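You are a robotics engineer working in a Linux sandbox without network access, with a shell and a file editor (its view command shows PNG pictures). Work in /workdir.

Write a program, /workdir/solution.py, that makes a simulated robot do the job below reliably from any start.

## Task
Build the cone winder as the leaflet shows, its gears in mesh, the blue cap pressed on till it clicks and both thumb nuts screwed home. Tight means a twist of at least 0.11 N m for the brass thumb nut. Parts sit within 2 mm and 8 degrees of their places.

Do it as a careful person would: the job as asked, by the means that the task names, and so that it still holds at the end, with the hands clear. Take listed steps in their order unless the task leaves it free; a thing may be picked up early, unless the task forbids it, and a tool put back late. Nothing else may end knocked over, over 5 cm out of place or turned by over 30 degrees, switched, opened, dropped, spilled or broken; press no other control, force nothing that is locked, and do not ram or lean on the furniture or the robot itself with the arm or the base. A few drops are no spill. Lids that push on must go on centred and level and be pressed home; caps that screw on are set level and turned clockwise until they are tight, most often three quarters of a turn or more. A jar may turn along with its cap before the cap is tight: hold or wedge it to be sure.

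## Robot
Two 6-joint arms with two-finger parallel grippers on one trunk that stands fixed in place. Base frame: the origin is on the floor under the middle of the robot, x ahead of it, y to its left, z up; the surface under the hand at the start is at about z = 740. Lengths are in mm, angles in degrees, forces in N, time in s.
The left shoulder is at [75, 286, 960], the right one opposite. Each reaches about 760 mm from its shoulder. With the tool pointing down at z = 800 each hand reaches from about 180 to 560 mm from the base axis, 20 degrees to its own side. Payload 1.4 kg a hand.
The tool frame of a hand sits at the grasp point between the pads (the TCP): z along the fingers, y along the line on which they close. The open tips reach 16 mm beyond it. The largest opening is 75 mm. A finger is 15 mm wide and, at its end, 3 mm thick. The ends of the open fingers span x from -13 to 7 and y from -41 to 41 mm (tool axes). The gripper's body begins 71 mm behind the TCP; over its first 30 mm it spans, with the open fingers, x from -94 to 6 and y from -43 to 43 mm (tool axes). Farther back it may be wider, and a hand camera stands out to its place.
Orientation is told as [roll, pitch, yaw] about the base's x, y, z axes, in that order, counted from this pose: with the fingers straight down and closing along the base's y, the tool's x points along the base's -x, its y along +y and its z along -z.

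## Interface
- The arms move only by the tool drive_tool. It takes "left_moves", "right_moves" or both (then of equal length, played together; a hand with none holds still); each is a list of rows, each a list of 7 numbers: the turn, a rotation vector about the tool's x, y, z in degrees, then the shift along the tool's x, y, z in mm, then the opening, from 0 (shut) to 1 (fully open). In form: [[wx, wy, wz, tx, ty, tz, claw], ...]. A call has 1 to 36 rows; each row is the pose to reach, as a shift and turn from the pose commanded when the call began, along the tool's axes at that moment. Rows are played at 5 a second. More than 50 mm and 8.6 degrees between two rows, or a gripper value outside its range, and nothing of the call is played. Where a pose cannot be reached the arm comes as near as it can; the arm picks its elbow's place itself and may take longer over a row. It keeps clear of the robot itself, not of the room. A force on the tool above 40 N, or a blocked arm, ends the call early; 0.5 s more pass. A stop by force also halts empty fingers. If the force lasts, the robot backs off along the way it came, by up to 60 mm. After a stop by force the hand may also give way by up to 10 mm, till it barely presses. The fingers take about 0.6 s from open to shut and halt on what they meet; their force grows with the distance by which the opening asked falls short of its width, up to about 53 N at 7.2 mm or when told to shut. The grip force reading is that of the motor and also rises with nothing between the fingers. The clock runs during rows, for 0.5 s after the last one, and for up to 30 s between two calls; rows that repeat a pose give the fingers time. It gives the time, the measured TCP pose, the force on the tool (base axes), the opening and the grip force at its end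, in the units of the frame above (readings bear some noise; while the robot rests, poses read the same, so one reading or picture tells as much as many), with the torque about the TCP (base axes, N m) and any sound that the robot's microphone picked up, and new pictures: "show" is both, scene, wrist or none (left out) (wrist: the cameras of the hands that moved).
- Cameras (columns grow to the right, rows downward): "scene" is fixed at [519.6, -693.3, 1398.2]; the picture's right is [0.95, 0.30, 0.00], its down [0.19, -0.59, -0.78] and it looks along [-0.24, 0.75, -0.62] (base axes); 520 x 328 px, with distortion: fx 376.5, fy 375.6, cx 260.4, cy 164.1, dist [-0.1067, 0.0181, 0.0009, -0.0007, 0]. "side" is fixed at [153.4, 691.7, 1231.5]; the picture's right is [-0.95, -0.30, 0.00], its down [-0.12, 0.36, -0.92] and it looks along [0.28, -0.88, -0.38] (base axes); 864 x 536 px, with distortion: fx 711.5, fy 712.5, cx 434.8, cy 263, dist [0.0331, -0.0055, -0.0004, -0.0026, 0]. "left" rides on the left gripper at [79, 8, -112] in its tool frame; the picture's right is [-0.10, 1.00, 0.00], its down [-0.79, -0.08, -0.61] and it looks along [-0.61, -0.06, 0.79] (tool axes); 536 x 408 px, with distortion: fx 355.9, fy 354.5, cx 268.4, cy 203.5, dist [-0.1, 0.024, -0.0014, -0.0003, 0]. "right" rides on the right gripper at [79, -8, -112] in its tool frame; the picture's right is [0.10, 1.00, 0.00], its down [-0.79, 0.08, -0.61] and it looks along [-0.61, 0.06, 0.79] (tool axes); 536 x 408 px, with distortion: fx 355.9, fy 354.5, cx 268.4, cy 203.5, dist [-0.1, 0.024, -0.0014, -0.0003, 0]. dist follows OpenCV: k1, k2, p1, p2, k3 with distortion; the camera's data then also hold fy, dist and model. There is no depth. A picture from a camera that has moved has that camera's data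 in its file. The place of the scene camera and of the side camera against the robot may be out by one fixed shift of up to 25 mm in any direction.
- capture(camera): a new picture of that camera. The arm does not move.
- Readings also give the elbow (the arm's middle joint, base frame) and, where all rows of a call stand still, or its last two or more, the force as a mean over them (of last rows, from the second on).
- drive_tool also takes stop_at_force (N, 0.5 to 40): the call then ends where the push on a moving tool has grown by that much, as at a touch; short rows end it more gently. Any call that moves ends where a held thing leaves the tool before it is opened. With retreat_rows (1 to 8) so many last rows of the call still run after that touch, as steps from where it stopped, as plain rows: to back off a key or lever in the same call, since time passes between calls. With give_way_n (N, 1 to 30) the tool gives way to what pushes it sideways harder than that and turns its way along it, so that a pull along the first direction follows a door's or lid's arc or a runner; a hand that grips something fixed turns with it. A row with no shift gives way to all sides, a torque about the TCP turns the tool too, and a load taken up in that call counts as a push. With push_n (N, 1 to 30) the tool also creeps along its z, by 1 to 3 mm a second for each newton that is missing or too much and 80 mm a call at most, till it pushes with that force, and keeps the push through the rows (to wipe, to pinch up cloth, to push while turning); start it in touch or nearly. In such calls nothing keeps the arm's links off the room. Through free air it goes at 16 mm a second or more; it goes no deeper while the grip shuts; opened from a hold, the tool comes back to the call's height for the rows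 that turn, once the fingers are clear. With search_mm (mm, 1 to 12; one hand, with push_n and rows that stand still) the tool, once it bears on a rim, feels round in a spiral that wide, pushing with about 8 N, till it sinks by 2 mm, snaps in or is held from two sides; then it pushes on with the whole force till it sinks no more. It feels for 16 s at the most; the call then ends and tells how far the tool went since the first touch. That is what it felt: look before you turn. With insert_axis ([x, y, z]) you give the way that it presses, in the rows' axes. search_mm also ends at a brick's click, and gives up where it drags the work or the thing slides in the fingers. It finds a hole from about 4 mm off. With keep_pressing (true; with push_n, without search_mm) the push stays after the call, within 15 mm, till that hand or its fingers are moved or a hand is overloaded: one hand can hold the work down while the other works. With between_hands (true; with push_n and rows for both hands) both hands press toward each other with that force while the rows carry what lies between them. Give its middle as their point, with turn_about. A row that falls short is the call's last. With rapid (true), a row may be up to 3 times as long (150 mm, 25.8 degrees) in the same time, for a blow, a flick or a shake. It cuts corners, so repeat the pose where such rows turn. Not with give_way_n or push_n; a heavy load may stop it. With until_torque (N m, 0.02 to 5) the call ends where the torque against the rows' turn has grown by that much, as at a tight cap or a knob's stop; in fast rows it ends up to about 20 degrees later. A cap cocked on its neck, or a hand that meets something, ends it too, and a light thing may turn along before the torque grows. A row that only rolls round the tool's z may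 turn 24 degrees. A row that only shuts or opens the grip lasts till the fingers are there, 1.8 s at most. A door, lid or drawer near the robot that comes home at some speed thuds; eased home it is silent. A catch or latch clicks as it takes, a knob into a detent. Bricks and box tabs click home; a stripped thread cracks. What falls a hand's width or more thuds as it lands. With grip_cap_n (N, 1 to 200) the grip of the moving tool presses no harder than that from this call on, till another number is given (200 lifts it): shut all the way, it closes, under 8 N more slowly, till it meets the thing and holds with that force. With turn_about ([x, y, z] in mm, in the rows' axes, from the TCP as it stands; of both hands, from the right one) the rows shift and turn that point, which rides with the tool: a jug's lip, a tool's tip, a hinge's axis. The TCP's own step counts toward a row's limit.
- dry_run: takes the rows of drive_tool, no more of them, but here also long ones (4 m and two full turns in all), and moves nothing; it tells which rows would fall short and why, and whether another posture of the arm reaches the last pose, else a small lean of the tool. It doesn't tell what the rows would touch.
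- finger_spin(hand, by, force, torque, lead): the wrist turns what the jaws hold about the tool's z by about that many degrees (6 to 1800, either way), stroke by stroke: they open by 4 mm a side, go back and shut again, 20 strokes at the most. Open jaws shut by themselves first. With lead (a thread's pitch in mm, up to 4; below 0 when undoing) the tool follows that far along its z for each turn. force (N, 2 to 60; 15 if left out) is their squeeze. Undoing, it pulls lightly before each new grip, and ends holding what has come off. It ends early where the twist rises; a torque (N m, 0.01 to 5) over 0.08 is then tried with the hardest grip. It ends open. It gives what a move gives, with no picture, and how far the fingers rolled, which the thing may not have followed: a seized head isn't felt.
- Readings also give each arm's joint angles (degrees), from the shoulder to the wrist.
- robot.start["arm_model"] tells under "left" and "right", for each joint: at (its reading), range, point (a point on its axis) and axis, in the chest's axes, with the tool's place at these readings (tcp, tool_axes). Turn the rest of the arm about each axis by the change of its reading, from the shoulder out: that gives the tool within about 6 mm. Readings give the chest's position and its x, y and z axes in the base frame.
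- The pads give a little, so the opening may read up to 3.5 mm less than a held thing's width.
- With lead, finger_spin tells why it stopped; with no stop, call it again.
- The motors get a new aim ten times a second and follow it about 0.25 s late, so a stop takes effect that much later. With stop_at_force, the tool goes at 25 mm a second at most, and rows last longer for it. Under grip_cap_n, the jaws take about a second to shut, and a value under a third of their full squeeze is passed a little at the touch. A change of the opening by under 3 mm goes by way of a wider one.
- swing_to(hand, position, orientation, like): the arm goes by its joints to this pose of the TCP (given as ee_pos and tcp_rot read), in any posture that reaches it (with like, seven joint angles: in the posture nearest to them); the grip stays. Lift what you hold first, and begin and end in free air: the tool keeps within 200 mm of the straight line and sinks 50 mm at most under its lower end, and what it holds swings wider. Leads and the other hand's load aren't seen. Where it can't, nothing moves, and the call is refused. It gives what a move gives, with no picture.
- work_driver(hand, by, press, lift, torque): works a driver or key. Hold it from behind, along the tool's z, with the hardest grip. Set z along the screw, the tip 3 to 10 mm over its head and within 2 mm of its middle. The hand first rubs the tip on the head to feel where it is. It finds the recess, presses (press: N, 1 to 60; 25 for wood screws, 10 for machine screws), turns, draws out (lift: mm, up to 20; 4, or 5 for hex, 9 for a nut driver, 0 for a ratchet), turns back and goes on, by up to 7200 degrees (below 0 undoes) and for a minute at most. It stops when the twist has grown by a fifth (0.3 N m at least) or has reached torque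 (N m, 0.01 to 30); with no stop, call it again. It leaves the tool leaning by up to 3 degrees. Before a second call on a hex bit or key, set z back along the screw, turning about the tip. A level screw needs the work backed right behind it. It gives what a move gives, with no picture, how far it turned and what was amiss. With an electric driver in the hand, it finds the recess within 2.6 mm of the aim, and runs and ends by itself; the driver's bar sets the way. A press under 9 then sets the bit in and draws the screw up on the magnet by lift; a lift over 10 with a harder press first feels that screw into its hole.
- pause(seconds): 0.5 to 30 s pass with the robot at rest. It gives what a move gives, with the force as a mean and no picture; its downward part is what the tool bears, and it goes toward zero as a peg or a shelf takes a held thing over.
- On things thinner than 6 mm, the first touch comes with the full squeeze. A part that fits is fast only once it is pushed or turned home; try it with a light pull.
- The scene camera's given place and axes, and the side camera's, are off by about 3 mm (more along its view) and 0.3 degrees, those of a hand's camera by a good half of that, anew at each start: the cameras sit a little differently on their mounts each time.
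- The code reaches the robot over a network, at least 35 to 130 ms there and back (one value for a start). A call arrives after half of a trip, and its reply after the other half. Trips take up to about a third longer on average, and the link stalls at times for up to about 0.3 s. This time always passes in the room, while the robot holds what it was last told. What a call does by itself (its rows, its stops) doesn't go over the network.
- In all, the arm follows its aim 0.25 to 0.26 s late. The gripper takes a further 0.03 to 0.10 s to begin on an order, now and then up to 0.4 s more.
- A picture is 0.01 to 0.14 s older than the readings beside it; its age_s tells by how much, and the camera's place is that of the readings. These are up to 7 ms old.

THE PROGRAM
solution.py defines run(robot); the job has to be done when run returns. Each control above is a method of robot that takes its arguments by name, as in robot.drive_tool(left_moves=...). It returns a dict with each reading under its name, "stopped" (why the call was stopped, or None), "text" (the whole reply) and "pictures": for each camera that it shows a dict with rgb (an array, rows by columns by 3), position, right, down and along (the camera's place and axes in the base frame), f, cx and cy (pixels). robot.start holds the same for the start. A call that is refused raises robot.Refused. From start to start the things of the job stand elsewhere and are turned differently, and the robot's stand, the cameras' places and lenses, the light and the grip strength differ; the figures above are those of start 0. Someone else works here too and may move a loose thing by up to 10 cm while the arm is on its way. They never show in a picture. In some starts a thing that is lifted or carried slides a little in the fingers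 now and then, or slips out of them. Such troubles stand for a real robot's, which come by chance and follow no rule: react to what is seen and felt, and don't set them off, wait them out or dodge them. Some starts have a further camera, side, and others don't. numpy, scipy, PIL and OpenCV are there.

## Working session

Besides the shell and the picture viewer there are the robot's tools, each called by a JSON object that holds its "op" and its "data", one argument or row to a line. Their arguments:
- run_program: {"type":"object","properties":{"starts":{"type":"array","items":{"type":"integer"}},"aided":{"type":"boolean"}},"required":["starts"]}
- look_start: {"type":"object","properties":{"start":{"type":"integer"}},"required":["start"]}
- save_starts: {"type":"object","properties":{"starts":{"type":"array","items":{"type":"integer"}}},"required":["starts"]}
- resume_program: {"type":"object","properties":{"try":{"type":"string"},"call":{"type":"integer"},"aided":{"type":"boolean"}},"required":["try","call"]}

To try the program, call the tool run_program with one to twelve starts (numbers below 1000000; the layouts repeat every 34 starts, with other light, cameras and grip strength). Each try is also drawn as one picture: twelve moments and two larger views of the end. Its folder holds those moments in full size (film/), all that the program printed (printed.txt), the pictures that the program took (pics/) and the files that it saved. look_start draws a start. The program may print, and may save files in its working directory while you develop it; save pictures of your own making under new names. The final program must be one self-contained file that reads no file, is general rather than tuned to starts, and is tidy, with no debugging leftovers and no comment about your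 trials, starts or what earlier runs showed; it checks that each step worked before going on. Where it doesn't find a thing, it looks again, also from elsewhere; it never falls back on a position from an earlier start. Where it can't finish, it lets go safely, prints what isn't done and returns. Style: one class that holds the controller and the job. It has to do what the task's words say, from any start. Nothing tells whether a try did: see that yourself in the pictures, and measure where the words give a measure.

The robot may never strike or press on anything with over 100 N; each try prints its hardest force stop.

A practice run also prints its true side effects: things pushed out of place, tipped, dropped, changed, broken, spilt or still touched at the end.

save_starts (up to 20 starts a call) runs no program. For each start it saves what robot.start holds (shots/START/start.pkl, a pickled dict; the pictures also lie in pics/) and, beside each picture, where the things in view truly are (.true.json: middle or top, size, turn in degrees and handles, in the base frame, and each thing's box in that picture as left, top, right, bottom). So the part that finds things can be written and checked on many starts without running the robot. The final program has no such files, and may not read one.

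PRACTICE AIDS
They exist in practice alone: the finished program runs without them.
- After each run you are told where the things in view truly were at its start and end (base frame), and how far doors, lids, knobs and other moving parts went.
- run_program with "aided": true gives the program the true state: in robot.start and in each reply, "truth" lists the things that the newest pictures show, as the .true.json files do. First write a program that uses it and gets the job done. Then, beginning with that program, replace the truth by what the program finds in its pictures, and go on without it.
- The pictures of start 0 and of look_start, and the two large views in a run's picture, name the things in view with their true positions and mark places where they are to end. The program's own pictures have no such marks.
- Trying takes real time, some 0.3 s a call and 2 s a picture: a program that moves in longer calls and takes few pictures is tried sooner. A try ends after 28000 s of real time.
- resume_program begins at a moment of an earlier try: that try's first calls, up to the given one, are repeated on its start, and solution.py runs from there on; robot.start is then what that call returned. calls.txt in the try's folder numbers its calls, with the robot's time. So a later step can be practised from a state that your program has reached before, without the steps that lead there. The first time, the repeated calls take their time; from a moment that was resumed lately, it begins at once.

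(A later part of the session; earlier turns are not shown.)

```bash
cd /workdir/dev; cat src/c_models.py src/d_arms.py
```

```text
# ---------------------------------------------------------------- the winder

TABLE = 740.0
BENCH = ((205, 720), (-440, 300))
PLATE = 13.7
LEFT_SHAFT = Record(at=(0, 53.3), top=74.6)
MIDDLE_SHAFT = Record(at=(0, -7.33), top=44.2)
SPINDLE = Record(at=(0, -45.35), top=135.0)
TAB = Record(at=(-42.1, -86.15), top=29.0)
SHAFTS = (LEFT_SHAFT, MIDDLE_SHAFT, SPINDLE)
WASHER = 15.3
GEAR_SEAT = 15.9
CAP_SEAT = 35.4
SQUARE_SEAT = 50.0
CONE_SEAT = 62.1
PITCH = 1.25


def part_kind(name, solids, patch, tone, grip=None, period=360.0, yaws=(0,), grain=1.5, least=0.38):
    """A kind of part. Its frame lies at its foot, on the axis of its hole.

    patch is the radius and height of a ring on its top and tone the mean and spread of the colour seen there.
    period is the turn after which it fits again. It is sought at yaws on a grid of grain, and a sighting
    from afar needs a score of least.
    """
    return Record(name=name, model=shape(*solids), height=max(solid.high for solid in solids), patch=patch,
                  tone=np.array(tone), grip=grip, period=period, yaws=yaws, grain=grain, least=least)


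def grip(width, floor, at=(0, 0), yaws=None):
    """Where a part is held: its width there, the height of the finger tips, and the turns that flats allow."""
    return Record(width=width, floor=floor, at=at, yaws=yaws)


def bore(height, radius=4.1):
    return mark(drum(radius, 0, height))


BASE = part_kind(
    "base",
    [block(59.6, 104.6, PLATE - 12, PLATE - 2.35, at=(0, -2.75), rounded=True, sign=-1, trust=0.5),
     mark(block(6.15, 37.75, 0, PLATE, at=(-49.0, 17.25), sign=1)),
     block(3.0, 7.03, PLATE, TAB.top, at=TAB.at, trust=0.4),
     *[mark(drum(3.8, 0, PLATE + 0.5, at=at, sign=1, trust=0.6))
       for at in ((-50.05, 92.3), (50.05, 92.3), (50.05, -98.25), (-50.05, -48.25))],
     *[mark(drum(10.15, 0, WASHER, at=shaft.at, sign=1)) for shaft in SHAFTS],
     *[drum(3.95, WASHER, shaft.top, at=shaft.at, rims=(False, False), trust=0.4) for shaft in SHAFTS]],
    patch=(32, PLATE), tone=((-0.45, -0.31, -0.2), (0.25, 0.045, 0.04)), grain=3.0)
SMALL_GEAR = part_kind(
    "small gear",
    [teeth(12, [(11.7, 1.95), (15, 1.65), (17.3, 0.7)], 9.8), drum(11.13, 9.8, 33.05), block(7.78, 7.78, 33.05, 43.3),
     bore(43.3, 4.0)],
    patch=(6, 25), tone=((-0.2, -0.1, -0.19), (0.25, 0.035, 0.05)),
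    grip=grip(22.2, 13), period=90, yaws=np.arange(0, 90, 7.5))
BRASS_GEAR = part_kind(
    "brass gear",
    [teeth(18, [(19.1, 2.0), (22.5, 1.67), (24.8, 0.77)], 8.9), drum(10.1, 8.9, 17.9), bore(17.9)],
    patch=(15, 9), tone=((-0.42, 0.055, 0.22), (0.33, 0.03, 0.085)),
    grip=grip(20.2, 10.5), period=20, yaws=(0, 5, 10, 15))
LARGE_GEAR = part_kind(
    "large gear",
    [teeth(30, [(34.1, 1.96), (37.5, 1.66), (39.8, 0.76)], 9.5), drum(12.1, 9.5, 33.8), block(7.8, 7.8, 33.8, 45.0),
     bore(45.0)],
    patch=(27, 9.5), tone=((-0.4, 0.58, -0.23), (0.3, 0.09, 0.05)),
    grip=grip(24.2, 13), period=180, yaws=(0, 3, 6, 9))
CRANK = part_kind(
    "crank",
    [block(13.07, 13.07, 0, 11.7), mark(block(8.7, 8.7, 0, 11.7)), block(24.4, 8.65, 0, 8.7, at=(-37.45, 0)),
     drum(8.85, 8.7, 48, at=(-51.1, 0), rims=(True, False)),
     drum(8.85, 48, 53, 4.9, at=(-51.1, 0), rims=(False, True))],
    patch=(11, 11.8), tone=((-0.62, -0.14, -0.26), (0.2, 0.03, 0.04)),
    grip=grip(17.7, 14, at=(-51.1, 0)), yaws=np.arange(0, 360, 5), least=0.48)
CONE_PLATE = part_kind(
    "cone plate", [drum(26.2, 0, 12.1), mark(block(8.35, 8.35, 0, 12.1))],
    patch=(18, 12), tone=((-0.4, 0.13, 0.02), (0.3, 0.025, 0.035)),
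    grip=grip(52, 3), period=90, yaws=np.arange(0, 90, 10))
CAP = part_kind(
    "blue cap", [drum(8.87, 0, 12)],
    patch=(4, 12.8), tone=((-0.2, -0.45, -0.72), (0.3, 0.07, 0.08)), grip=grip(17.8, 3), period=0, least=0.5)
CONE = part_kind(
    "cone", [drum(20.15, 0, 12.4, rims=(True, False)), drum(20.15, 12.4, 60, 12.1, rims=(False, True)), bore(60, 4.7)],
    patch=(6, 35), tone=((0.03, 0.035, 0.065), (0.25, 0.035, 0.03)), grip=grip(40, 3), period=0)
NUT = part_kind(
    "thumb nut",
    [drum(10.5, 0, 5.2, rims=(True, False), trust=0.6), drum(13.4, 5.2, 14, rims=(True, False)),
     drum(13.4, 14, 14.8, 12.6, rims=(False, True)), bore(14.8, 4.65)],
    patch=(9, 14.8), tone=((-0.14, 0.05, 0.31), (0.35, 0.03, 0.08)), grip=grip(26, 4), period=0)
GUIDE = part_kind(
    "yarn guide",
    [block(14.8, 10.8, 0, 17.7), drum(5.3, 17.7, 75, rims=(True, False)), block(9.5, 3.5, 75, 93.5, trust=0.0)],
    patch=(9, 17), tone=((-0.62, -0.29, -0.21), (0.2, 0.05, 0.04)),
    grip=grip(10.4, 42, yaws=(-8, 0, 8, 172, 180, 188)), period=180, yaws=np.arange(0, 180, 10), least=0.5)
KINDS = (LARGE_GEAR, CAP, CONE_PLATE, BRASS_GEAR, CRANK, GUIDE, SMALL_GEAR, CONE, NUT, NUT)
SLAB = shape(block(120, 435, 0, 882, at=(52, 0)))


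# ---------------------------------------------------------------- the hand

PAD = np.array([1.4, 0.0, 10.0])
WIDEST = 75.0


def finger_outline(gap):
    """The silhouette of both fingers, as the hand's own camera sees them."""
    back = np.array([[6.8, 2.76, 13], [6.8, 5.06, 0], [6.8, 6.96, -11], [6.8, 9.24, -17], [6.8, 20.56, -44]])
    front = np.array([[-14, -0.27, 4], [-26, 0.38, -10], [-42, 1.73, -26]])
    tip = np.array([[6.8, 0.5, 14.43], [6.8, 1.7, 14.43]])
    return shape(*[line((points + [0, gap / 2, 0]) * [1, side, 1], np.array(outward) * [1, side, 1])
                   for side in (-1, 1) for points, outward in ((back, (0, 1, 0)), (front, (0, -1, 0)), (tip, (0, 0, 1)))])


def box_corners(xs, ys, zs):
    return np.array([(x, y, z) for x in xs for y in ys for z in zs], float)


def hand_hulls(gap):
    """The fingers and the palm, in the tool's frame."""
    finger = np.array([[6.8, 0, 16], [6.8, 2.3, 16], [-4, 0, 16], [-4, 2.3, 16], [6.8, 0, -10], [6.8, 23.5, -48],
                       [6.8, 23.5, -62], [6.8, 3, -62], [-45, 2, -28], [-45, 3, -62], [-45, 15, -62]])
    fingers = [(finger + [0, gap / 2, 0]) * [1, side, 1] for side in (-1, 1)]
    return [hull(points) for points in (*fingers, box_corners((-94, 8), (-50, 50), (-58, -100)))]


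def hand_points(gap):
    """Points on the hand's surface in the tool's frame: those of the fingers and those of its body."""
    fingers = []
    for z in np.linspace(16, -62, 17):
        front = np.interp(z, (-58, -43, -30, -20, 0, 16), (-94, -67, -47, -35, -17, -4))
        thick = np.interp(z, (-48, -12, 0, 16), (23.5, 7.2, 5.0, 2.3))
        share = np.linspace(0, 1, int((6.8 - front) / 8) + 3)
        fingers += [(6.8 + (front - 6.8) * k, thick + (min(thick, 5 + 8 * (z < -50)) - thick) * k, z) for k in share]
        fingers += [(6.8, 0, z), (front, 0, z), (6.8, thick / 2, z)]
    fingers = np.vstack([(np.array(fingers) + [0, gap / 2, 0]) * [1, side, 1] for side in (-1, 1)])
    across = np.linspace(-43, 43, 13)
    body = [box_corners((7, -4, -15, -75, -85, -94), across, [-62]), box_corners(range(-69, -15, 7), across, [-71]),
            box_corners((7, -94), across, (-80, -101)), box_corners((-20, -45, -70), (-43, 43), (-85, -101)),
            box_corners((-15, -73, -125), (-29, 0, 29), (-140, -190)), box_corners(range(0, 70, 10), [0], [-120]),
            box_corners((68, 88, 108), (-22, 0, 22), (-104, -122, -142))]
    return fingers, np.vstack(body)


def hand_pose(point, yaw, tilt):
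    """The tool's pose with the pads' middle at a point, heading along yaw and the fingers tilted outward."""
    axes = turn([0, 0, yaw]) @ turn([0, -tilt, 0]) @ np.diag([-1.0, 1.0, -1.0])
    return frame(np.asarray(point, float) - axes @ PAD, axes)


def grip_pose(kind, pose, yaw, tilt):
    """The tool's pose that holds a part which stands at a pose."""
    lowest = 6 * np.cos(np.radians(tilt)) + 5.4 * np.sin(np.radians(tilt))
    return hand_pose(carry(pose, [*kind.grip.at, 0]) + [0, 0, kind.grip.floor + lowest], yaw, tilt)


def heading_of(tool):
    return np.degrees(np.arctan2(-tool[0, 1], tool[1, 1]))


def tilt_of(tool):
    return np.degrees(np.arctan2(tool[2, 0], -tool[2, 2]))


# ---------------------------------------------------------------- the arms

JOINTS = [0, 1, 3, 4, 5, 6]
FRICTION = np.array([0.22, 0.65, 0.55, 0.4, 0.3, 0.27])
LINK_MASSES = np.array([0, 1.2, 1.0, 0.45, 0.4, 0.7])
# The errors of an arm, as mean and spread: joint zeros, sag per N m, backlash, the tool's seat,
# the arm's own place, and a last small error that changes with the posture.
ERROR_MEAN = np.r_[np.zeros(6), 0, 0, 0, 0.6, 0.2, 0, -0.2, 0, 0, 0, -0.1, -0.05, np.zeros(15)]
LOCAL_SPREAD = np.r_[[0.5] * 3, [0.12] * 3]
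ERROR_SPREAD = np.r_[[2.0] * 6, 0.01, 0.1, 0.15, 0.4, 0.4, 0.01, 0.12, 0.03, 0.05, 0.05, 0.1, 0.1,
                     [0.8] * 3, [0.2] * 3, 20, 20, 1.5, LOCAL_SPREAD]


def read_pose(reply, side):
    roll, pitch, yaw = reply[side + "_tcp_rot"]
    axes = turn([0, 0, yaw]) @ turn([0, pitch, 0]) @ turn([roll, 0, 0]) @ np.diag([-1.0, 1.0, -1.0])
    return frame(reply[side + "_ee_pos"], axes)


def camera_pose(picture):
    return frame(picture["position"], np.c_[picture["right"], picture["down"], picture["along"]])


def make_arm(start, side):
    model = start["arm_model"][side]
    points, axes = np.array(model["point"])[JOINTS], np.array(model["axis"])[JOINTS]
    axes /= np.linalg.norm(axes, axis=1)[:, None]
    twists = np.zeros((6, 4, 4))
    twists[:, :3, :3] = np.cross(np.eye(3), axes[:, None])
    twists[:, :3, 3] = np.cross(points, axes)
    reading = read_pose(start, side)
    mount = inverse(reading) @ camera_pose(start["pictures"][side])
    return Record(side=side, outward=1 if side == "left" else -1, points=points, axes=axes, twists=twists,
                  chest=frame(start["chest position"], np.transpose(start["chest axes"])),
                  zero=np.array(model["at"])[JOINTS], limits=np.array(model["range"])[JOINTS],
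                  flange=frame(model["tcp"], np.transpose(model["tool_axes"])), given_mount=mount, mount=mount,
                  joints=np.array(model["at"])[JOINTS], command=reading, sides=np.zeros(6), sag=np.zeros(6), opening=WIDEST,
                  gap=WIDEST, errors=ERROR_MEAN.copy(), spread=spread_of(*ERROR_SPREAD), last_look=np.zeros(6),
                  calibrated=False, parked=False, held=None)


def forward(arm, joints):
    """The tool's pose for joint angles (or arrays of them), with the joints' places and axes."""
    motion = np.broadcast_to(arm.chest, np.shape(joints)[:-1] + (4, 4))
    angles = np.radians(joints - arm.zero)[..., None, None]
    points, axes = [], []
    for k, twist in enumerate(arm.twists):
        points.append(motion[..., :3, :3] @ arm.points[k] + motion[..., :3, 3])
        axes.append(motion[..., :3, :3] @ arm.axes[k])
        angle = angles[..., k, :, :]
        motion = motion @ (np.eye(4) + np.sin(angle) * twist + (1 - np.cos(angle)) * (twist @ twist))
    return motion @ arm.flange, np.stack(points, -2), np.stack(axes, -2)


def solve(arm, poses, joints=None):
    """Joint angles that bring the tool to the poses, or as near as it gets."""
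    if joints is None:
        place = poses[..., :2, 3] - arm.points[0, :2]
        bearing = np.degrees(np.arctan2(place[..., 1], place[..., 0]))
        roll = wrap(bearing - np.degrees(np.arctan2(-poses[..., 0, 1], poses[..., 1, 1])))
        joints = np.stack(np.broadcast_arrays(bearing, 35.0, 90.0, 35.0, 90.0, roll), -1)
    for _ in range(25):
        tools, points, axes = forward(arm, joints)
        miss = offset(tools, poses) * [1, 1, 1, 4, 4, 4]
        if np.abs(miss).max() < 0.005:
            break
        slope = np.concatenate([np.radians(np.cross(axes, tools[..., None, :3, 3] - points)), 4 * axes], -1)
        step = np.linalg.solve(slope @ np.swapaxes(slope, -1, -2) + 0.01 * np.eye(6), slope @ miss[..., None])[..., 0]
        joints = joints + step * 20 / np.maximum(np.abs(step).max(-1, keepdims=True), 20)
        joints[..., 2] = np.maximum(joints[..., 2], 18)
    return joints


def weight_torques(arm, joints):
    tools, points, axes = forward(arm, joints)
    middles = points.copy()
    middles[..., 1:3, :] = (points[..., 1:3, :] + points[..., 2:4, :]) / 2
    middles[..., 3:5, :] = points[..., 4:6, :]
    middles[..., 5, :] = (tools @ [-35, 0, -110, 1])[..., :3]
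    borne = np.triu(np.ones((6, 6))) * LINK_MASSES
    levers = borne @ middles - borne.sum(1)[:, None] * points
    return (axes * np.cross(levers, [0, 0, -9.81e-3])).sum(-1)


def small_motions(steps):
    poses = np.zeros(steps.shape[:-1] + (4, 4)) + np.eye(4)
    cross = np.cross(np.eye(3), np.radians(steps[..., None, 3:]))
    poses[..., :3, :3] += cross + cross @ cross / 2
    poses[..., :3, 3] = steps[..., :3]
    return poses


def true_tool(arm, joints=None, sides=None, errors=None):
    """Where the tool truly is when the joints read so, after moving toward these sides."""
    joints = arm.joints if joints is None else joints
    sides = arm.sides if sides is None else sides
    errors = arm.errors if errors is None else errors
    bent = joints + errors[..., :6] + errors[..., 6:12] * weight_torques(arm, joints) + errors[..., 12:18] * sides
    tools = forward(arm, bent)[0] @ small_motions(errors[..., 18:24] + errors[..., 27:33])
    tools[..., :3, 3] += errors[..., 24:27]
    return tools


def aim(arm, poses, sides=0.0, joints=None):
    """The joint readings at which the tool truly has the poses."""
    joints = solve(arm, poses, joints)
    for _ in range(2):
        joints = solve(arm, poses @ inverse(true_tool(arm, joints, sides)) @ forward(arm, joints)[0], joints)
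    return joints


def strain(arm, poses):
    """A cost for each pose that grows as the arm nears its full stretch or a joint's end; above 100 out of reach."""
    joints = aim(arm, poses)
    points = forward(arm, joints)[1]
    full = np.linalg.norm(np.diff(arm.points[1:4], axis=0), axis=1).sum()
    stretch = np.linalg.norm(points[..., 3, :] - points[..., 1, :], axis=-1) / full
    room = np.minimum(joints - arm.limits[:, 0], arm.limits[:, 1] - joints).min(-1)
    missed = np.abs(offset(true_tool(arm, joints, 0.0), poses)).max(-1) > 0.5
    return (np.interp(stretch, (0.9, 0.96, 0.985, 0.99), (0, 1, 5, 200)) + np.interp(room, (3, 5, 15), (200, 3, 0))
            + 200 * missed)


def between(start, end, step_mm=45.0, step_deg=8.0):
    """Evenly spaced poses from after start up to end."""
    step = offset(start, end)
    count = max(1, int(np.ceil(max(np.linalg.norm(step[:3]) / step_mm, np.linalg.norm(step[3:]) / step_deg))))
    return [nudge(start, step * k / count) for k in range(1, count + 1)]
```

```bash
cd /workdir/dev; sed -n 1,420p src/e_job.py
```

```text
# ---------------------------------------------------------------- the job

TILTS = np.arange(0, 46, 5.0)
HEADINGS = np.arange(-126, 127, 6.0)


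class Trouble(Exception):
    """A step didn't work out."""


class WinderBuilder:
    def __init__(self, robot):
        self.robot = robot
        self.arms = [make_arm(robot.start, side) for side in ("right", "left")]
        self.base = None
        self.parts = [Record(kind=kind, pose=None, seated=False, lost_at=None) for kind in KINDS]
        self.reply = robot.start

    # ------------------------------------------------------------ moving

    def take_readings(self, reply):
        self.reply = reply
        for arm in self.arms:
            arm.joints = solve(arm, read_pose(reply, arm.side), np.array(reply[arm.side + "_joint angles"])[JOINTS])
            arm.gap = reply[arm.side + "_finger_gap"]

    def play(self, arm, commands, opening=None, **options):
        """Command the tool through poses, one a row. Returns whether the torque that was asked for ended the move."""
        arm.opening = arm.opening if opening is None else opening
        path = []
        for command in commands:
            path += between(path[-1] if path else arm.command, command)
        for first in range(0, len(path), 36):
            some, back = path[first:first + 36], inverse(arm.command)
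            rows = [[*turn_of(step[:3, :3]).tolist(), *step[:3, 3].tolist(), float(arm.opening / WIDEST)]
                    for step in (back @ pose for pose in some)]
            self.take_readings(self.robot.drive_tool(**{arm.side + "_moves": rows}, **options))
            stopped = self.reply["stopped"] or ""
            arm.command = read_pose(self.reply, arm.side) if stopped else some[-1]
            if arm.held and (arm.gap < arm.held.part.kind.grip.width / 2 or "left the tool" in stopped):
                part = arm.held.part
                part.pose, part.lost_at = None, self.load(arm)[:2, 3]
                arm.sag, arm.held = arm.held.sag, None
                raise Trouble(f"the {part.kind.name} slipped out of the fingers")
            if "torque grew" in stopped:
                return True
            if stopped:
                raise Trouble(f"the {arm.side} hand was held up")
        return False

    def follow(self, arm, path, opening=None, touching=False, **options):
        """Move through joint readings, one a row, leading each joint by its friction and its sag."""
        leads, last = [], arm.joints
        for joints in path:
            arm.sides = np.clip(arm.sides + (joints - last) / 0.2, -1, 1)
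            leads.append(joints + FRICTION * arm.sides + arm.sag)
            last = joints
        stopped = self.play(arm, forward(arm, np.array(leads))[0], opening, **options)
        if not (touching or stopped):
            arm.sag = arm.sag + np.clip(last - arm.joints, -1, 1) / 2
        return stopped

    def trace(self, arm, poses, **options):
        """Move the tool through poses, one a row."""
        return self.follow(arm, aim(arm, np.array(poses), arm.sides, np.tile(arm.joints, (len(poses), 1))), **options)

    def glide(self, arm, pose, step=10.0, **options):
        """Move the tool along a straight line, easing into its end."""
        start = true_tool(arm)
        poses = [start, *between(start, pose, step)]
        return self.trace(arm, [*poses[1:-1], nudge(pose, offset(pose, poses[-2]) / 3), pose], **options)

    def settle(self, arm, pose, tolerance=1.2):
        """Come to a pose in free air, and try again while the arm comes to rest beside it."""
        for _ in range(3):
            self.glide(arm, pose)
            if np.linalg.norm(offset(true_tool(arm), pose)[:3] * [1, 1, 0.4]) < tolerance:
                break

    def grasp(self, arm, opening, force=200):
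        """Move the fingers only."""
        self.play(arm, [arm.command], opening, grip_cap_n=force)

    def travel(self, arm, goal, opening=None):
        """Go to a pose over everything that stands in the way, and no higher."""
        for other in self.arms:
            if other is not arm and not other.parked:
                self.park(other)
        self.cross(arm, goal, opening)
        arm.parked = False

    def park(self, arm):
        self.cross(arm, hand_pose((290, 400 * arm.outward, 960), 10 * arm.outward, 0), None)
        arm.parked = True

    def cross(self, arm, goal, opening):
        start = true_tool(arm)
        gaps = [arm.gap] if opening in (None, arm.opening) else np.linspace(arm.gap, opening, 3)
        if np.abs(offset(start, goal)).max() < 1 and len(gaps) == 1:
            return
        wanted = 12 if arm.calibrated else 40
        options = []
        for level in np.arange(min(start[2, 3], goal[2, 3]), max(start[2, 3], goal[2, 3], 1000) + 1, 15):
            ends = [self.reachable_over(arm, pose, level) for pose in (start, goal)]
            first, last = aim(arm, np.array(ends))
            count = int(max(np.abs(last - first).max() / 7, np.linalg.norm(offset(*ends)[:3]) / 35)) + 1
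            across = np.linspace(first, last, count + 1)
            tools = true_tool(arm, np.linspace(first, last, 3 * count + 1))
            room = min(self.clearance(tools, gap, arm.held).min() for gap in gaps)
            options.append((min(room, wanted), -level, ends, across))
            if room >= wanted:
                break
        _, _, ends, across = max(options, key=lambda option: option[:2])
        rise = [*aim(arm, np.array(between(start, ends[0], 25)))]
        descent = [*aim(arm, np.array(between(ends[1], goal, 20)))] if ends[1] is not goal else []
        if len(gaps) > 1 and ends[0] is not start:
            self.follow(arm, rise)
            rise = rise[-1:]
        self.follow(arm, [*rise, *across[1:], *descent], opening)

    @staticmethod
    def reachable_over(arm, pose, level):
        """The pose raised toward a level as far as the arm reaches."""
        lifts = np.linspace(level - pose[2, 3], 0, 9)
        if lifts[0] < 1:
            return pose
        poses = np.array([raised(pose, lift) for lift in lifts])
        return next(iter(poses[strain(arm, poses) < 100]), pose)

    # ------------------------------------------------------------ room for the hand

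    def standing(self, but=None):
        """The shapes and poses of all known things that rest on the table or on the base."""
        held = [arm.held.part for arm in self.arms if arm.held]
        things = [(part.kind.model, part.pose) for part in self.parts
                  if part.pose is not None and all(part is not other for other in (but, *held))]
        return things + ([(BASE.model, self.base)] if self.base is not None else [])

    def clearance(self, tools, gap, held=None, but=None):
        """The least distance of the hand, and of what it holds, from all things, for an array of tool poses."""
        fingers, body = hand_points(gap)
        load = [carry(held.pose, solid.corners) for solid in held.part.kind.model.solids
                if solid.corners is not None] if held else []
        local = np.vstack([body, fingers, *load]).astype(np.float32)
        points = local @ np.swapaxes(tools[:, :3, :3], 1, 2).astype(np.float32) + tools[:, None, :3, 3].astype(np.float32)
        least = np.minimum(points[:, :len(body), 2].min(1) - TABLE - 30, distance_over(SLAB, points).min(1))
        lowest, highest = points.min((0, 1)), points.max((0, 1))
        for model, pose in self.standing(but):
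            if np.all((pose[:2, 3] > lowest[:2] - 130) & (pose[:2, 3] < highest[:2] + 130)):
                flat = inverse(upright(pose[:3, 3], yaw_of(pose)))
                least = np.minimum(least, distance_over(model, carry(flat, points)).min(1))
        return least

    def awkwardness(self, arm, part, pose, lift, spare):
        """A cost for each tilt and heading with which an arm may hold a part at a pose and rise from there."""
        kind = part.kind
        tools = np.array([grip_pose(kind, pose, yaw, tilt) for tilt in TILTS for yaw in HEADINGS])
        cost = np.maximum(strain(arm, tools), strain(arm, frame((0, 0, lift)) @ tools) / 2)
        able = cost < 100
        if able.any():
            room = self.clearance(tools[able], kind.grip.width + spare, but=part)
            room = np.minimum(room, distance_over(kind.model, carry(inverse(pose) @ tools[able], hand_points(0)[1])).min(1))
            eyes = (tools[able] @ arm.mount)[:, :3, 3] + [0, 0, lift]
            unseen = hidden(eyes, carry(pose, [0, 0, lift + kind.height / 2]), self.blockers(part), 5)
            cost[able] += np.interp(room, (-3, 0, 2, 5, 12), (200, 30, 8, 2.5, 0)) + 3 * unseen
        return cost.reshape(len(TILTS), len(HEADINGS))

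    def plan(self, part, seat):
        """The cheapest way to take a part and set it on a seat with one grip."""
        kind, plans = part.kind, []
        for arm in self.arms:
            taking = self.awkwardness(arm, part, part.pose, kind.height - kind.grip.floor + 25, 12)
            release = raised(seat.pose, seat.drop)
            setting = self.awkwardness(arm, part, release, TABLE + seat.top + 14 - release[2, 3], 5)
            twist = yaw_of(seat.pose) - yaw_of(part.pose)
            twists = np.arange(-240, 241, 6.0) if not seat.period else twist + seat.period * np.arange(
                -(400 // seat.period), 400 // seat.period + 1)
            firsts = HEADINGS if kind.grip.yaws is None else wrap(yaw_of(part.pose) + np.array(kind.grip.yaws))
            lasts = firsts[:, None] + twists
            for tilt, take, put in zip(TILTS, taking, setting):
                cost = (np.interp(firsts, HEADINGS, take, 200, 200)[:, None] + np.interp(lasts, HEADINGS, put, 200, 200)
                        + (np.abs(firsts[:, None]) + np.abs(lasts)) / 100 + (tilt / 30) ** 2)
                row, column = np.unravel_index(np.argmin(cost), cost.shape)
                plans.append(Record(cost=cost[row, column], arm=arm, tilt=tilt, first=firsts[row],
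                                    last=lasts[row, column]))
        return min(plans, key=lambda plan: plan.cost)

    # ------------------------------------------------------------ seeing

    def calibrate_camera(self, arm, picture):
        """Find where the camera sits on the hand, from the outline of the open fingers."""
        view, outline = make_view(picture, arm.given_mount), finger_outline(arm.gap)
        best = max((fit(view, outline, np.eye(4), spread_of(1.7, 1.7, 1.7, 0.17, 0.17, 0.17), (5, 3, 2), start=frame(step))
                    for step in box_corners(*[(-2.5, 0, 2.5)] * 3)), key=lambda result: result.support)
        arm.mount = inverse(best.pose) @ arm.given_mount
        return best.support > 0.6

    def blockers(self, but=None):
        return [planes for model, pose in self.standing(but) if model is not BASE.model or but is not BASE
                for planes in placed(model.hulls, pose)]

    def aim_view(self, view):
        """Set a view's camera where the arm's present calibration puts it."""
        view.tool = true_tool(view.arm, view.joints, view.sides)
        self.shift_view(view, view.tool)

    @staticmethod
    def shift_view(view, tool):
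        view.tool, view.eye, view.blockers = tool, tool @ view.arm.mount, placed(hand_hulls(view.gap), tool)

    def look(self, arm, touching=False):
        """Take a picture. Where it shows the base, that corrects the camera's pose and, in free air, the arm's errors."""
        picture = self.robot.capture(camera=arm.side)["pictures"][arm.side]
        arm.joints = solve(arm, camera_pose(picture) @ inverse(arm.given_mount), arm.joints)
        view = make_view(picture, None)
        view.arm, view.joints, view.sides, view.gap, view.on_base = arm, arm.joints, arm.sides, arm.gap, False
        kept = np.exp(-np.abs(arm.joints - arm.last_look).max() / 30)
        fade = np.r_[np.ones(27), np.full(6, kept)]
        arm.errors, arm.last_look = arm.errors * fade, arm.joints
        arm.spread = arm.spread * np.outer(fade, fade) + spread_of(*np.zeros(27), *LOCAL_SPREAD) * (1 - kept ** 2)
        self.aim_view(view)
        start = None
        if not arm.calibrated:
            found = search_base(view)
            if found is None or found.support < 0.55 or found.count < 50:
                return view
            if self.base is None:
                self.base = self.level_base(view, found.pose)
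            start = found.pose
        self.sight_base(view, start, touching)
        return view

    @staticmethod
    def level_base(view, seen):
        """Where the base stands, given that it lies level on the table and that the camera errs mostly at the wrist."""
        wrist = carry(view.tool, [-44, 0, -200])
        return upright([*(wrist + seen[:3, :3].T @ (seen[:3, 3] - wrist))[:2], TABLE])

    def sight_base(self, view, start, touching):
        arm = view.arm
        trials = arm.errors + np.vstack([np.zeros(33), np.eye(33) * 0.01])
        tools = true_tool(arm, view.joints, view.sides, trials)
        slope = offset(self.base, tools[0] @ inverse(tools[1:]) @ self.base).T / 0.01
        loose = spread_of(3, 3, 3, 0.6, 0.6, 0.6) if touching else spread_of(0.2, 0.2, 0.2, 0.04, 0.04, 0.04)
        spread = slope @ arm.spread @ slope.T + loose
        blockers = self.blockers(BASE)
        if arm.held:
            blockers += placed(arm.held.part.kind.model.hulls, view.tool @ arm.held.pose)
        reaches = (3, 2) if start is not None else (8, 5, 3, 2)
        result = fit(view, BASE.model, self.base, spread, reaches, blockers, start)
        if result.support < 0.55 and result.share > 0.15 and start is None:
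            steps = [np.r_[step, 0, 0, 0] for step in box_corners((-4, 0, 4), (-4, 0, 4), [0])]
            result = max((fit(view, BASE.model, self.base, 4 * spread, (6, 4, 2.5, 2), blockers, nudge(self.base, step))
                          for step in steps), key=lambda result: result.count)
        view.base_fit = result
        if result.support < 0.5 or result.count < 15:
            return
        if not touching:
            gain = arm.spread @ slope.T @ np.linalg.inv(spread)
            arm.errors = arm.errors + gain @ offset(self.base, result.pose)
            arm.spread = arm.spread - gain @ (spread - result.spread) @ gain.T
            arm.calibrated = True
        view.on_base = True
        self.shift_view(view, self.base @ inverse(result.pose) @ view.tool)

    def viewpoint(self, arm, point, height, tilt=0.0):
        """A pose whose camera has a point in the clear part of its picture, from as near to a height and tilt as it can.

        Returns its cost and the pose.
        """
        bearing = np.degrees(np.arctan2(*(np.asarray(point[:2]) - arm.points[0, :2])[::-1]))
        poses, costs = [], []
        for lean in np.arange(tilt, 41, 5):
            pose = hand_pose((0, 0, 0), np.clip(bearing, -35, 35), lean)
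            eye, ray = (pose @ arm.mount)[:3, 3], pose[:3, :3] @ turn([0, -22, 0])[:, 2]
            for change in (-40, -20, 0, 20, 40, 60):
                poses.append(frame(point - ray * (height + change) / -ray[2] - eye) @ pose)
                costs.append(0.06 * (lean - tilt) + abs(change) / 30)
        poses = np.array(poses)
        costs = costs + strain(arm, poses) + 10 * np.maximum(14 - self.clearance(poses, 0), 0)
        return costs.min(), poses[np.argmin(costs)]

    def overlook(self, point, height):
        """Look down at a point with the hand that does so best."""
        options = [(*self.viewpoint(arm, point, height), arm) for arm in self.arms]
        _, pose, arm = min(options, key=lambda option: option[0] + option[2].parked)
        self.travel(arm, pose, 0)
        return self.look(arm)

    def vantage(self, arm, tool, point, gap):
        """The pose nearest to the given one, but farther back or higher, whose camera has a point well in its picture."""
        back = turn([0, 0, heading_of(tool)])[:, 0] * -1
        steps = np.array([back * far + (0, 0, up) for far in range(0, 150, 10) for up in (0, 20, 40, 60)])
        poses = np.array([frame(step) @ tool for step in steps])
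        seen = inverse(poses @ arm.mount) @ [*point, 1]
        aside = np.degrees(np.arctan2(-seen[:, 1], seen[:, 2]))
        cost = (np.linalg.norm(steps, axis=1) + 30 * np.maximum(aside - 22, 0) + 10 * strain(arm, poses)
                + 100 * np.maximum(7 - self.clearance(poses, gap, arm.held), 0))
        return poses[np.argmin(cost)]

    def survey(self, parts):
        """Look over the table with both hands till the parts have been seen from two places."""
        spots = [(0, 480, -90, 0), (1, 480, 0, 0), (1, 340, 110, -10), (0, 350, -210, -10), (0, 500, -250, 0),
                 (0, 320, -40, -10), (1, 520, 140, 0), (1, 330, -20, -10), (0, 560, -100, 0), (1, 560, 20, 0)]
        views, sightings = [], []
        for part in parts:
            part.pose = None
        for index, x, y, tilt in spots:
            arm = self.arms[index]
            self.travel(arm, self.viewpoint(arm, np.array([x, y, TABLE]), 320, tilt)[1], 0)
            views.append(self.look(arm))
            while views and all(arm.calibrated for arm in self.arms):
                view = views.pop()
                if not view.on_base:
                    self.aim_view(view)
                kinds = {part.kind.name: part.kind for part in parts if part.pose is None}.values()
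                sightings += search_table(view, kinds, self.blockers())
                self.identify(parts, sightings, 0.75)
            if all(part.pose is not None for part in parts):
                return
        if not all(arm.calibrated for arm in self.arms):
            raise Trouble("the base wasn't found")
        self.identify(parts, sightings, 0.4)

    def identify(self, parts, sightings, needed):
        """Give each part the free place that its sightings speak for most, if their scores add up to enough.

        From afar the brass gear's hub looks like a nut, so the nuts wait for that gear.
        """
        for part in parts:
            hub_unplaced = part.kind is NUT and self.part(BRASS_GEAR).pose is None
            if part.pose is not None or (hub_unplaced and needed > 0.5):
                continue
            found = [result for result in sightings if result.kind is part.kind and self.is_free(result.pose[:3, 3])]
            groups = [[other for other in found if np.linalg.norm(offset(one.pose, other.pose)[:2]) < 10] for one in found]
            best = max(groups, key=lambda group: sum(result.score - 0.1 for result in group), default=[])
            if sum(result.score for result in best) > needed:
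                pose = max(best, key=lambda result: result.score).pose
                part.pose = upright([*pose[:2, 3], TABLE], yaw_of(pose))

    def is_free(self, place):
        return all(distance_over(model, carry(inverse(pose), [[*place[:2], TABLE - 50]]))[0] > 4
                   for model, pose in self.standing())

    def locate(self, view, part, needed=0.3):
        """Find a loose part at or near its last place. Returns its pose, or None."""
        kind, blockers = part.kind, self.blockers(part)
        found = [result.pose for result in search_part(view, kind, part.pose[:2, 3], (25, 25), blockers) if result.score > 0.3]
        priors = [part.pose] + [upright([*pose[:2, 3], TABLE], yaw_of(pose)) for pose in found[:1]]
        spread = spread_of(4, 4, 1, 0.3, 0.3, 4) + depth_spread(view, part.pose, 1 if view.on_base else 4)
        best = best_fit(view, kind.model, priors, spread, (5, 3, 2, 2), blockers)
        self.note("located", kind.name, best.support, offset(part.pose, best.pose), self.true_of(kind))
        if best.support < needed:
            return None
        return turn_square(view, kind, best.pose, blockers) if kind is LARGE_GEAR else best.pose

    def see_neighbours(self, view, part):
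        """Correct the places of the loose parts that a view shows near a part. Returns the largest correction."""
        moved = 0.0
        for other in self.parts:
            if other is part or other.seated or other.pose is None:
                continue
            near = np.linalg.norm(offset(part.pose, other.pose)[:2]) < 130
            if near and sight(view, other.kind.model, other.pose, self.blockers(other)).share > 0.6:
                pose = self.locate(view, other, 0.45)
                if pose is not None:
                    moved, other.pose = max(moved, np.linalg.norm(offset(other.pose, pose)[:2])), pose
        return moved

    def see_held(self, view):
        """Measure how the held part sits in the fingers, between which it may slide and swing.

        Returns how far it has moved there, or None if it isn't made out.
        """
        held, blockers = view.arm.held, self.blockers()
        prior, pad, model = view.tool @ held.pose, carry(view.tool, PAD), held.part.kind.model
        about = np.kron(np.eye(2), turn([0, 0, heading_of(view.tool)]))
        about[:3, 3:] = np.radians(np.cross(about[3:, 3:].T, prior[:3, 3] - pad)).T
        result = fit(view, model, prior, about @ spread_of(0.8, 0.5, 0.8, 0.6, 2, 2) @ about.T, (6, 4, 2.5, 2), blockers)
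        self.note("held", view.arm.gap, result.support, result.count, offset(prior, result.pose), self.true_of(held.part.kind))
        if result.support < 0.85 * held.support:
            twist = 120 / model.solids[0].count if model.solids[0].kind == "teeth" else 7
            twisted = [turned(prior, pad, yaw) for yaw in ((-twist, 0, twist) if held.part.kind.period else (0,))]
            priors = [frame(pad + about[:3, :3] @ [ahead, 0, -down], turn(about[3:, 4] * swing)) @ frame(-pad) @ pose
                      for pose in twisted for ahead in (-3, 3) for down in (-3, 0, 3, 6, 10, 14) for swing in (-10, 0, 10)]
            other = best_fit(view, model, priors, about @ spread_of(3, 0.7, 3, 1.5, 6, 6) @ about.T, (6, 4, 2.5, 2), blockers)
            self.note("  wider", other.support, other.count, offset(prior, other.pose))
            result = other if other.support > result.support + 0.05 else result
        if result.support < 0.3:
            return None
        held.pose, held.support = inverse(view.tool) @ result.pose, result.support
        return np.linalg.norm(carry(result.pose @ inverse(prior), pad) - pad)

    def see_seated(self, view, part, seat):
        """Look whether a part is on its shaft, and whether it is down on its seat."""
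        kind = part.kind
        lifts = np.r_[np.arange(0, 15, 3.5), TABLE + seat.top - seat.pose[2, 3]]
        yaws = kind.yaws if len(kind.yaws) < 15 else (0,)
        droops = (0, 4, 8) if kind is CRANK else (0,)
        start = upright(seat.pose[:3, 3], yaw_of(seat.pose if part.pose is None else part.pose))
        priors = [raised(start, lift + droop / 5) @ frame(axes=turn([0, -droop, yaw]))
                  for yaw in yaws for lift in lifts for droop in droops]
        lean = 2 if kind is CRANK else 0.5
        best = best_fit(view, kind.model, priors, spread_of(0.8, 0.8, 1.5, lean, lean, 3), blockers=self.blockers(part))
        self.note("seated", kind.name, best.support, best.count, offset(seat.pose, best.pose), self.true_of(kind))
        height = best.pose[2, 3] - seat.pose[2, 3]
        part.seated = best.support > 0.35 and abs(height) < 4
        part.pose = upright(start[:3, 3] + [0, 0, 0 if part.seated else height], yaw_of(best.pose))
        if best.support <= 0.35:
            part.pose, part.lost_at = None, seat.pose[:2, 3]

    def see_square(self, gear):
        """Measure how the square of a seated gear is turned."""
        part = self.part(gear)
        view, blockers = self.overlook(carry(part.pose, [0, 0, 35]), 170), self.blockers(part)
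        best = best_fit(view, gear.model, [part.pose @ upright(yaw=yaw) for yaw in gear.yaws],
                        spread_of(0.7, 0.7, 1, 0.3, 0.3, 3), blockers=blockers)
        part.pose = upright(part.pose[:3, 3], yaw_of(turn_square(view, gear, best.pose, blockers)))
        self.note("square", best.support, yaw_of(part.pose), self.true_of(gear))
        return yaw_of(part.pose)
```

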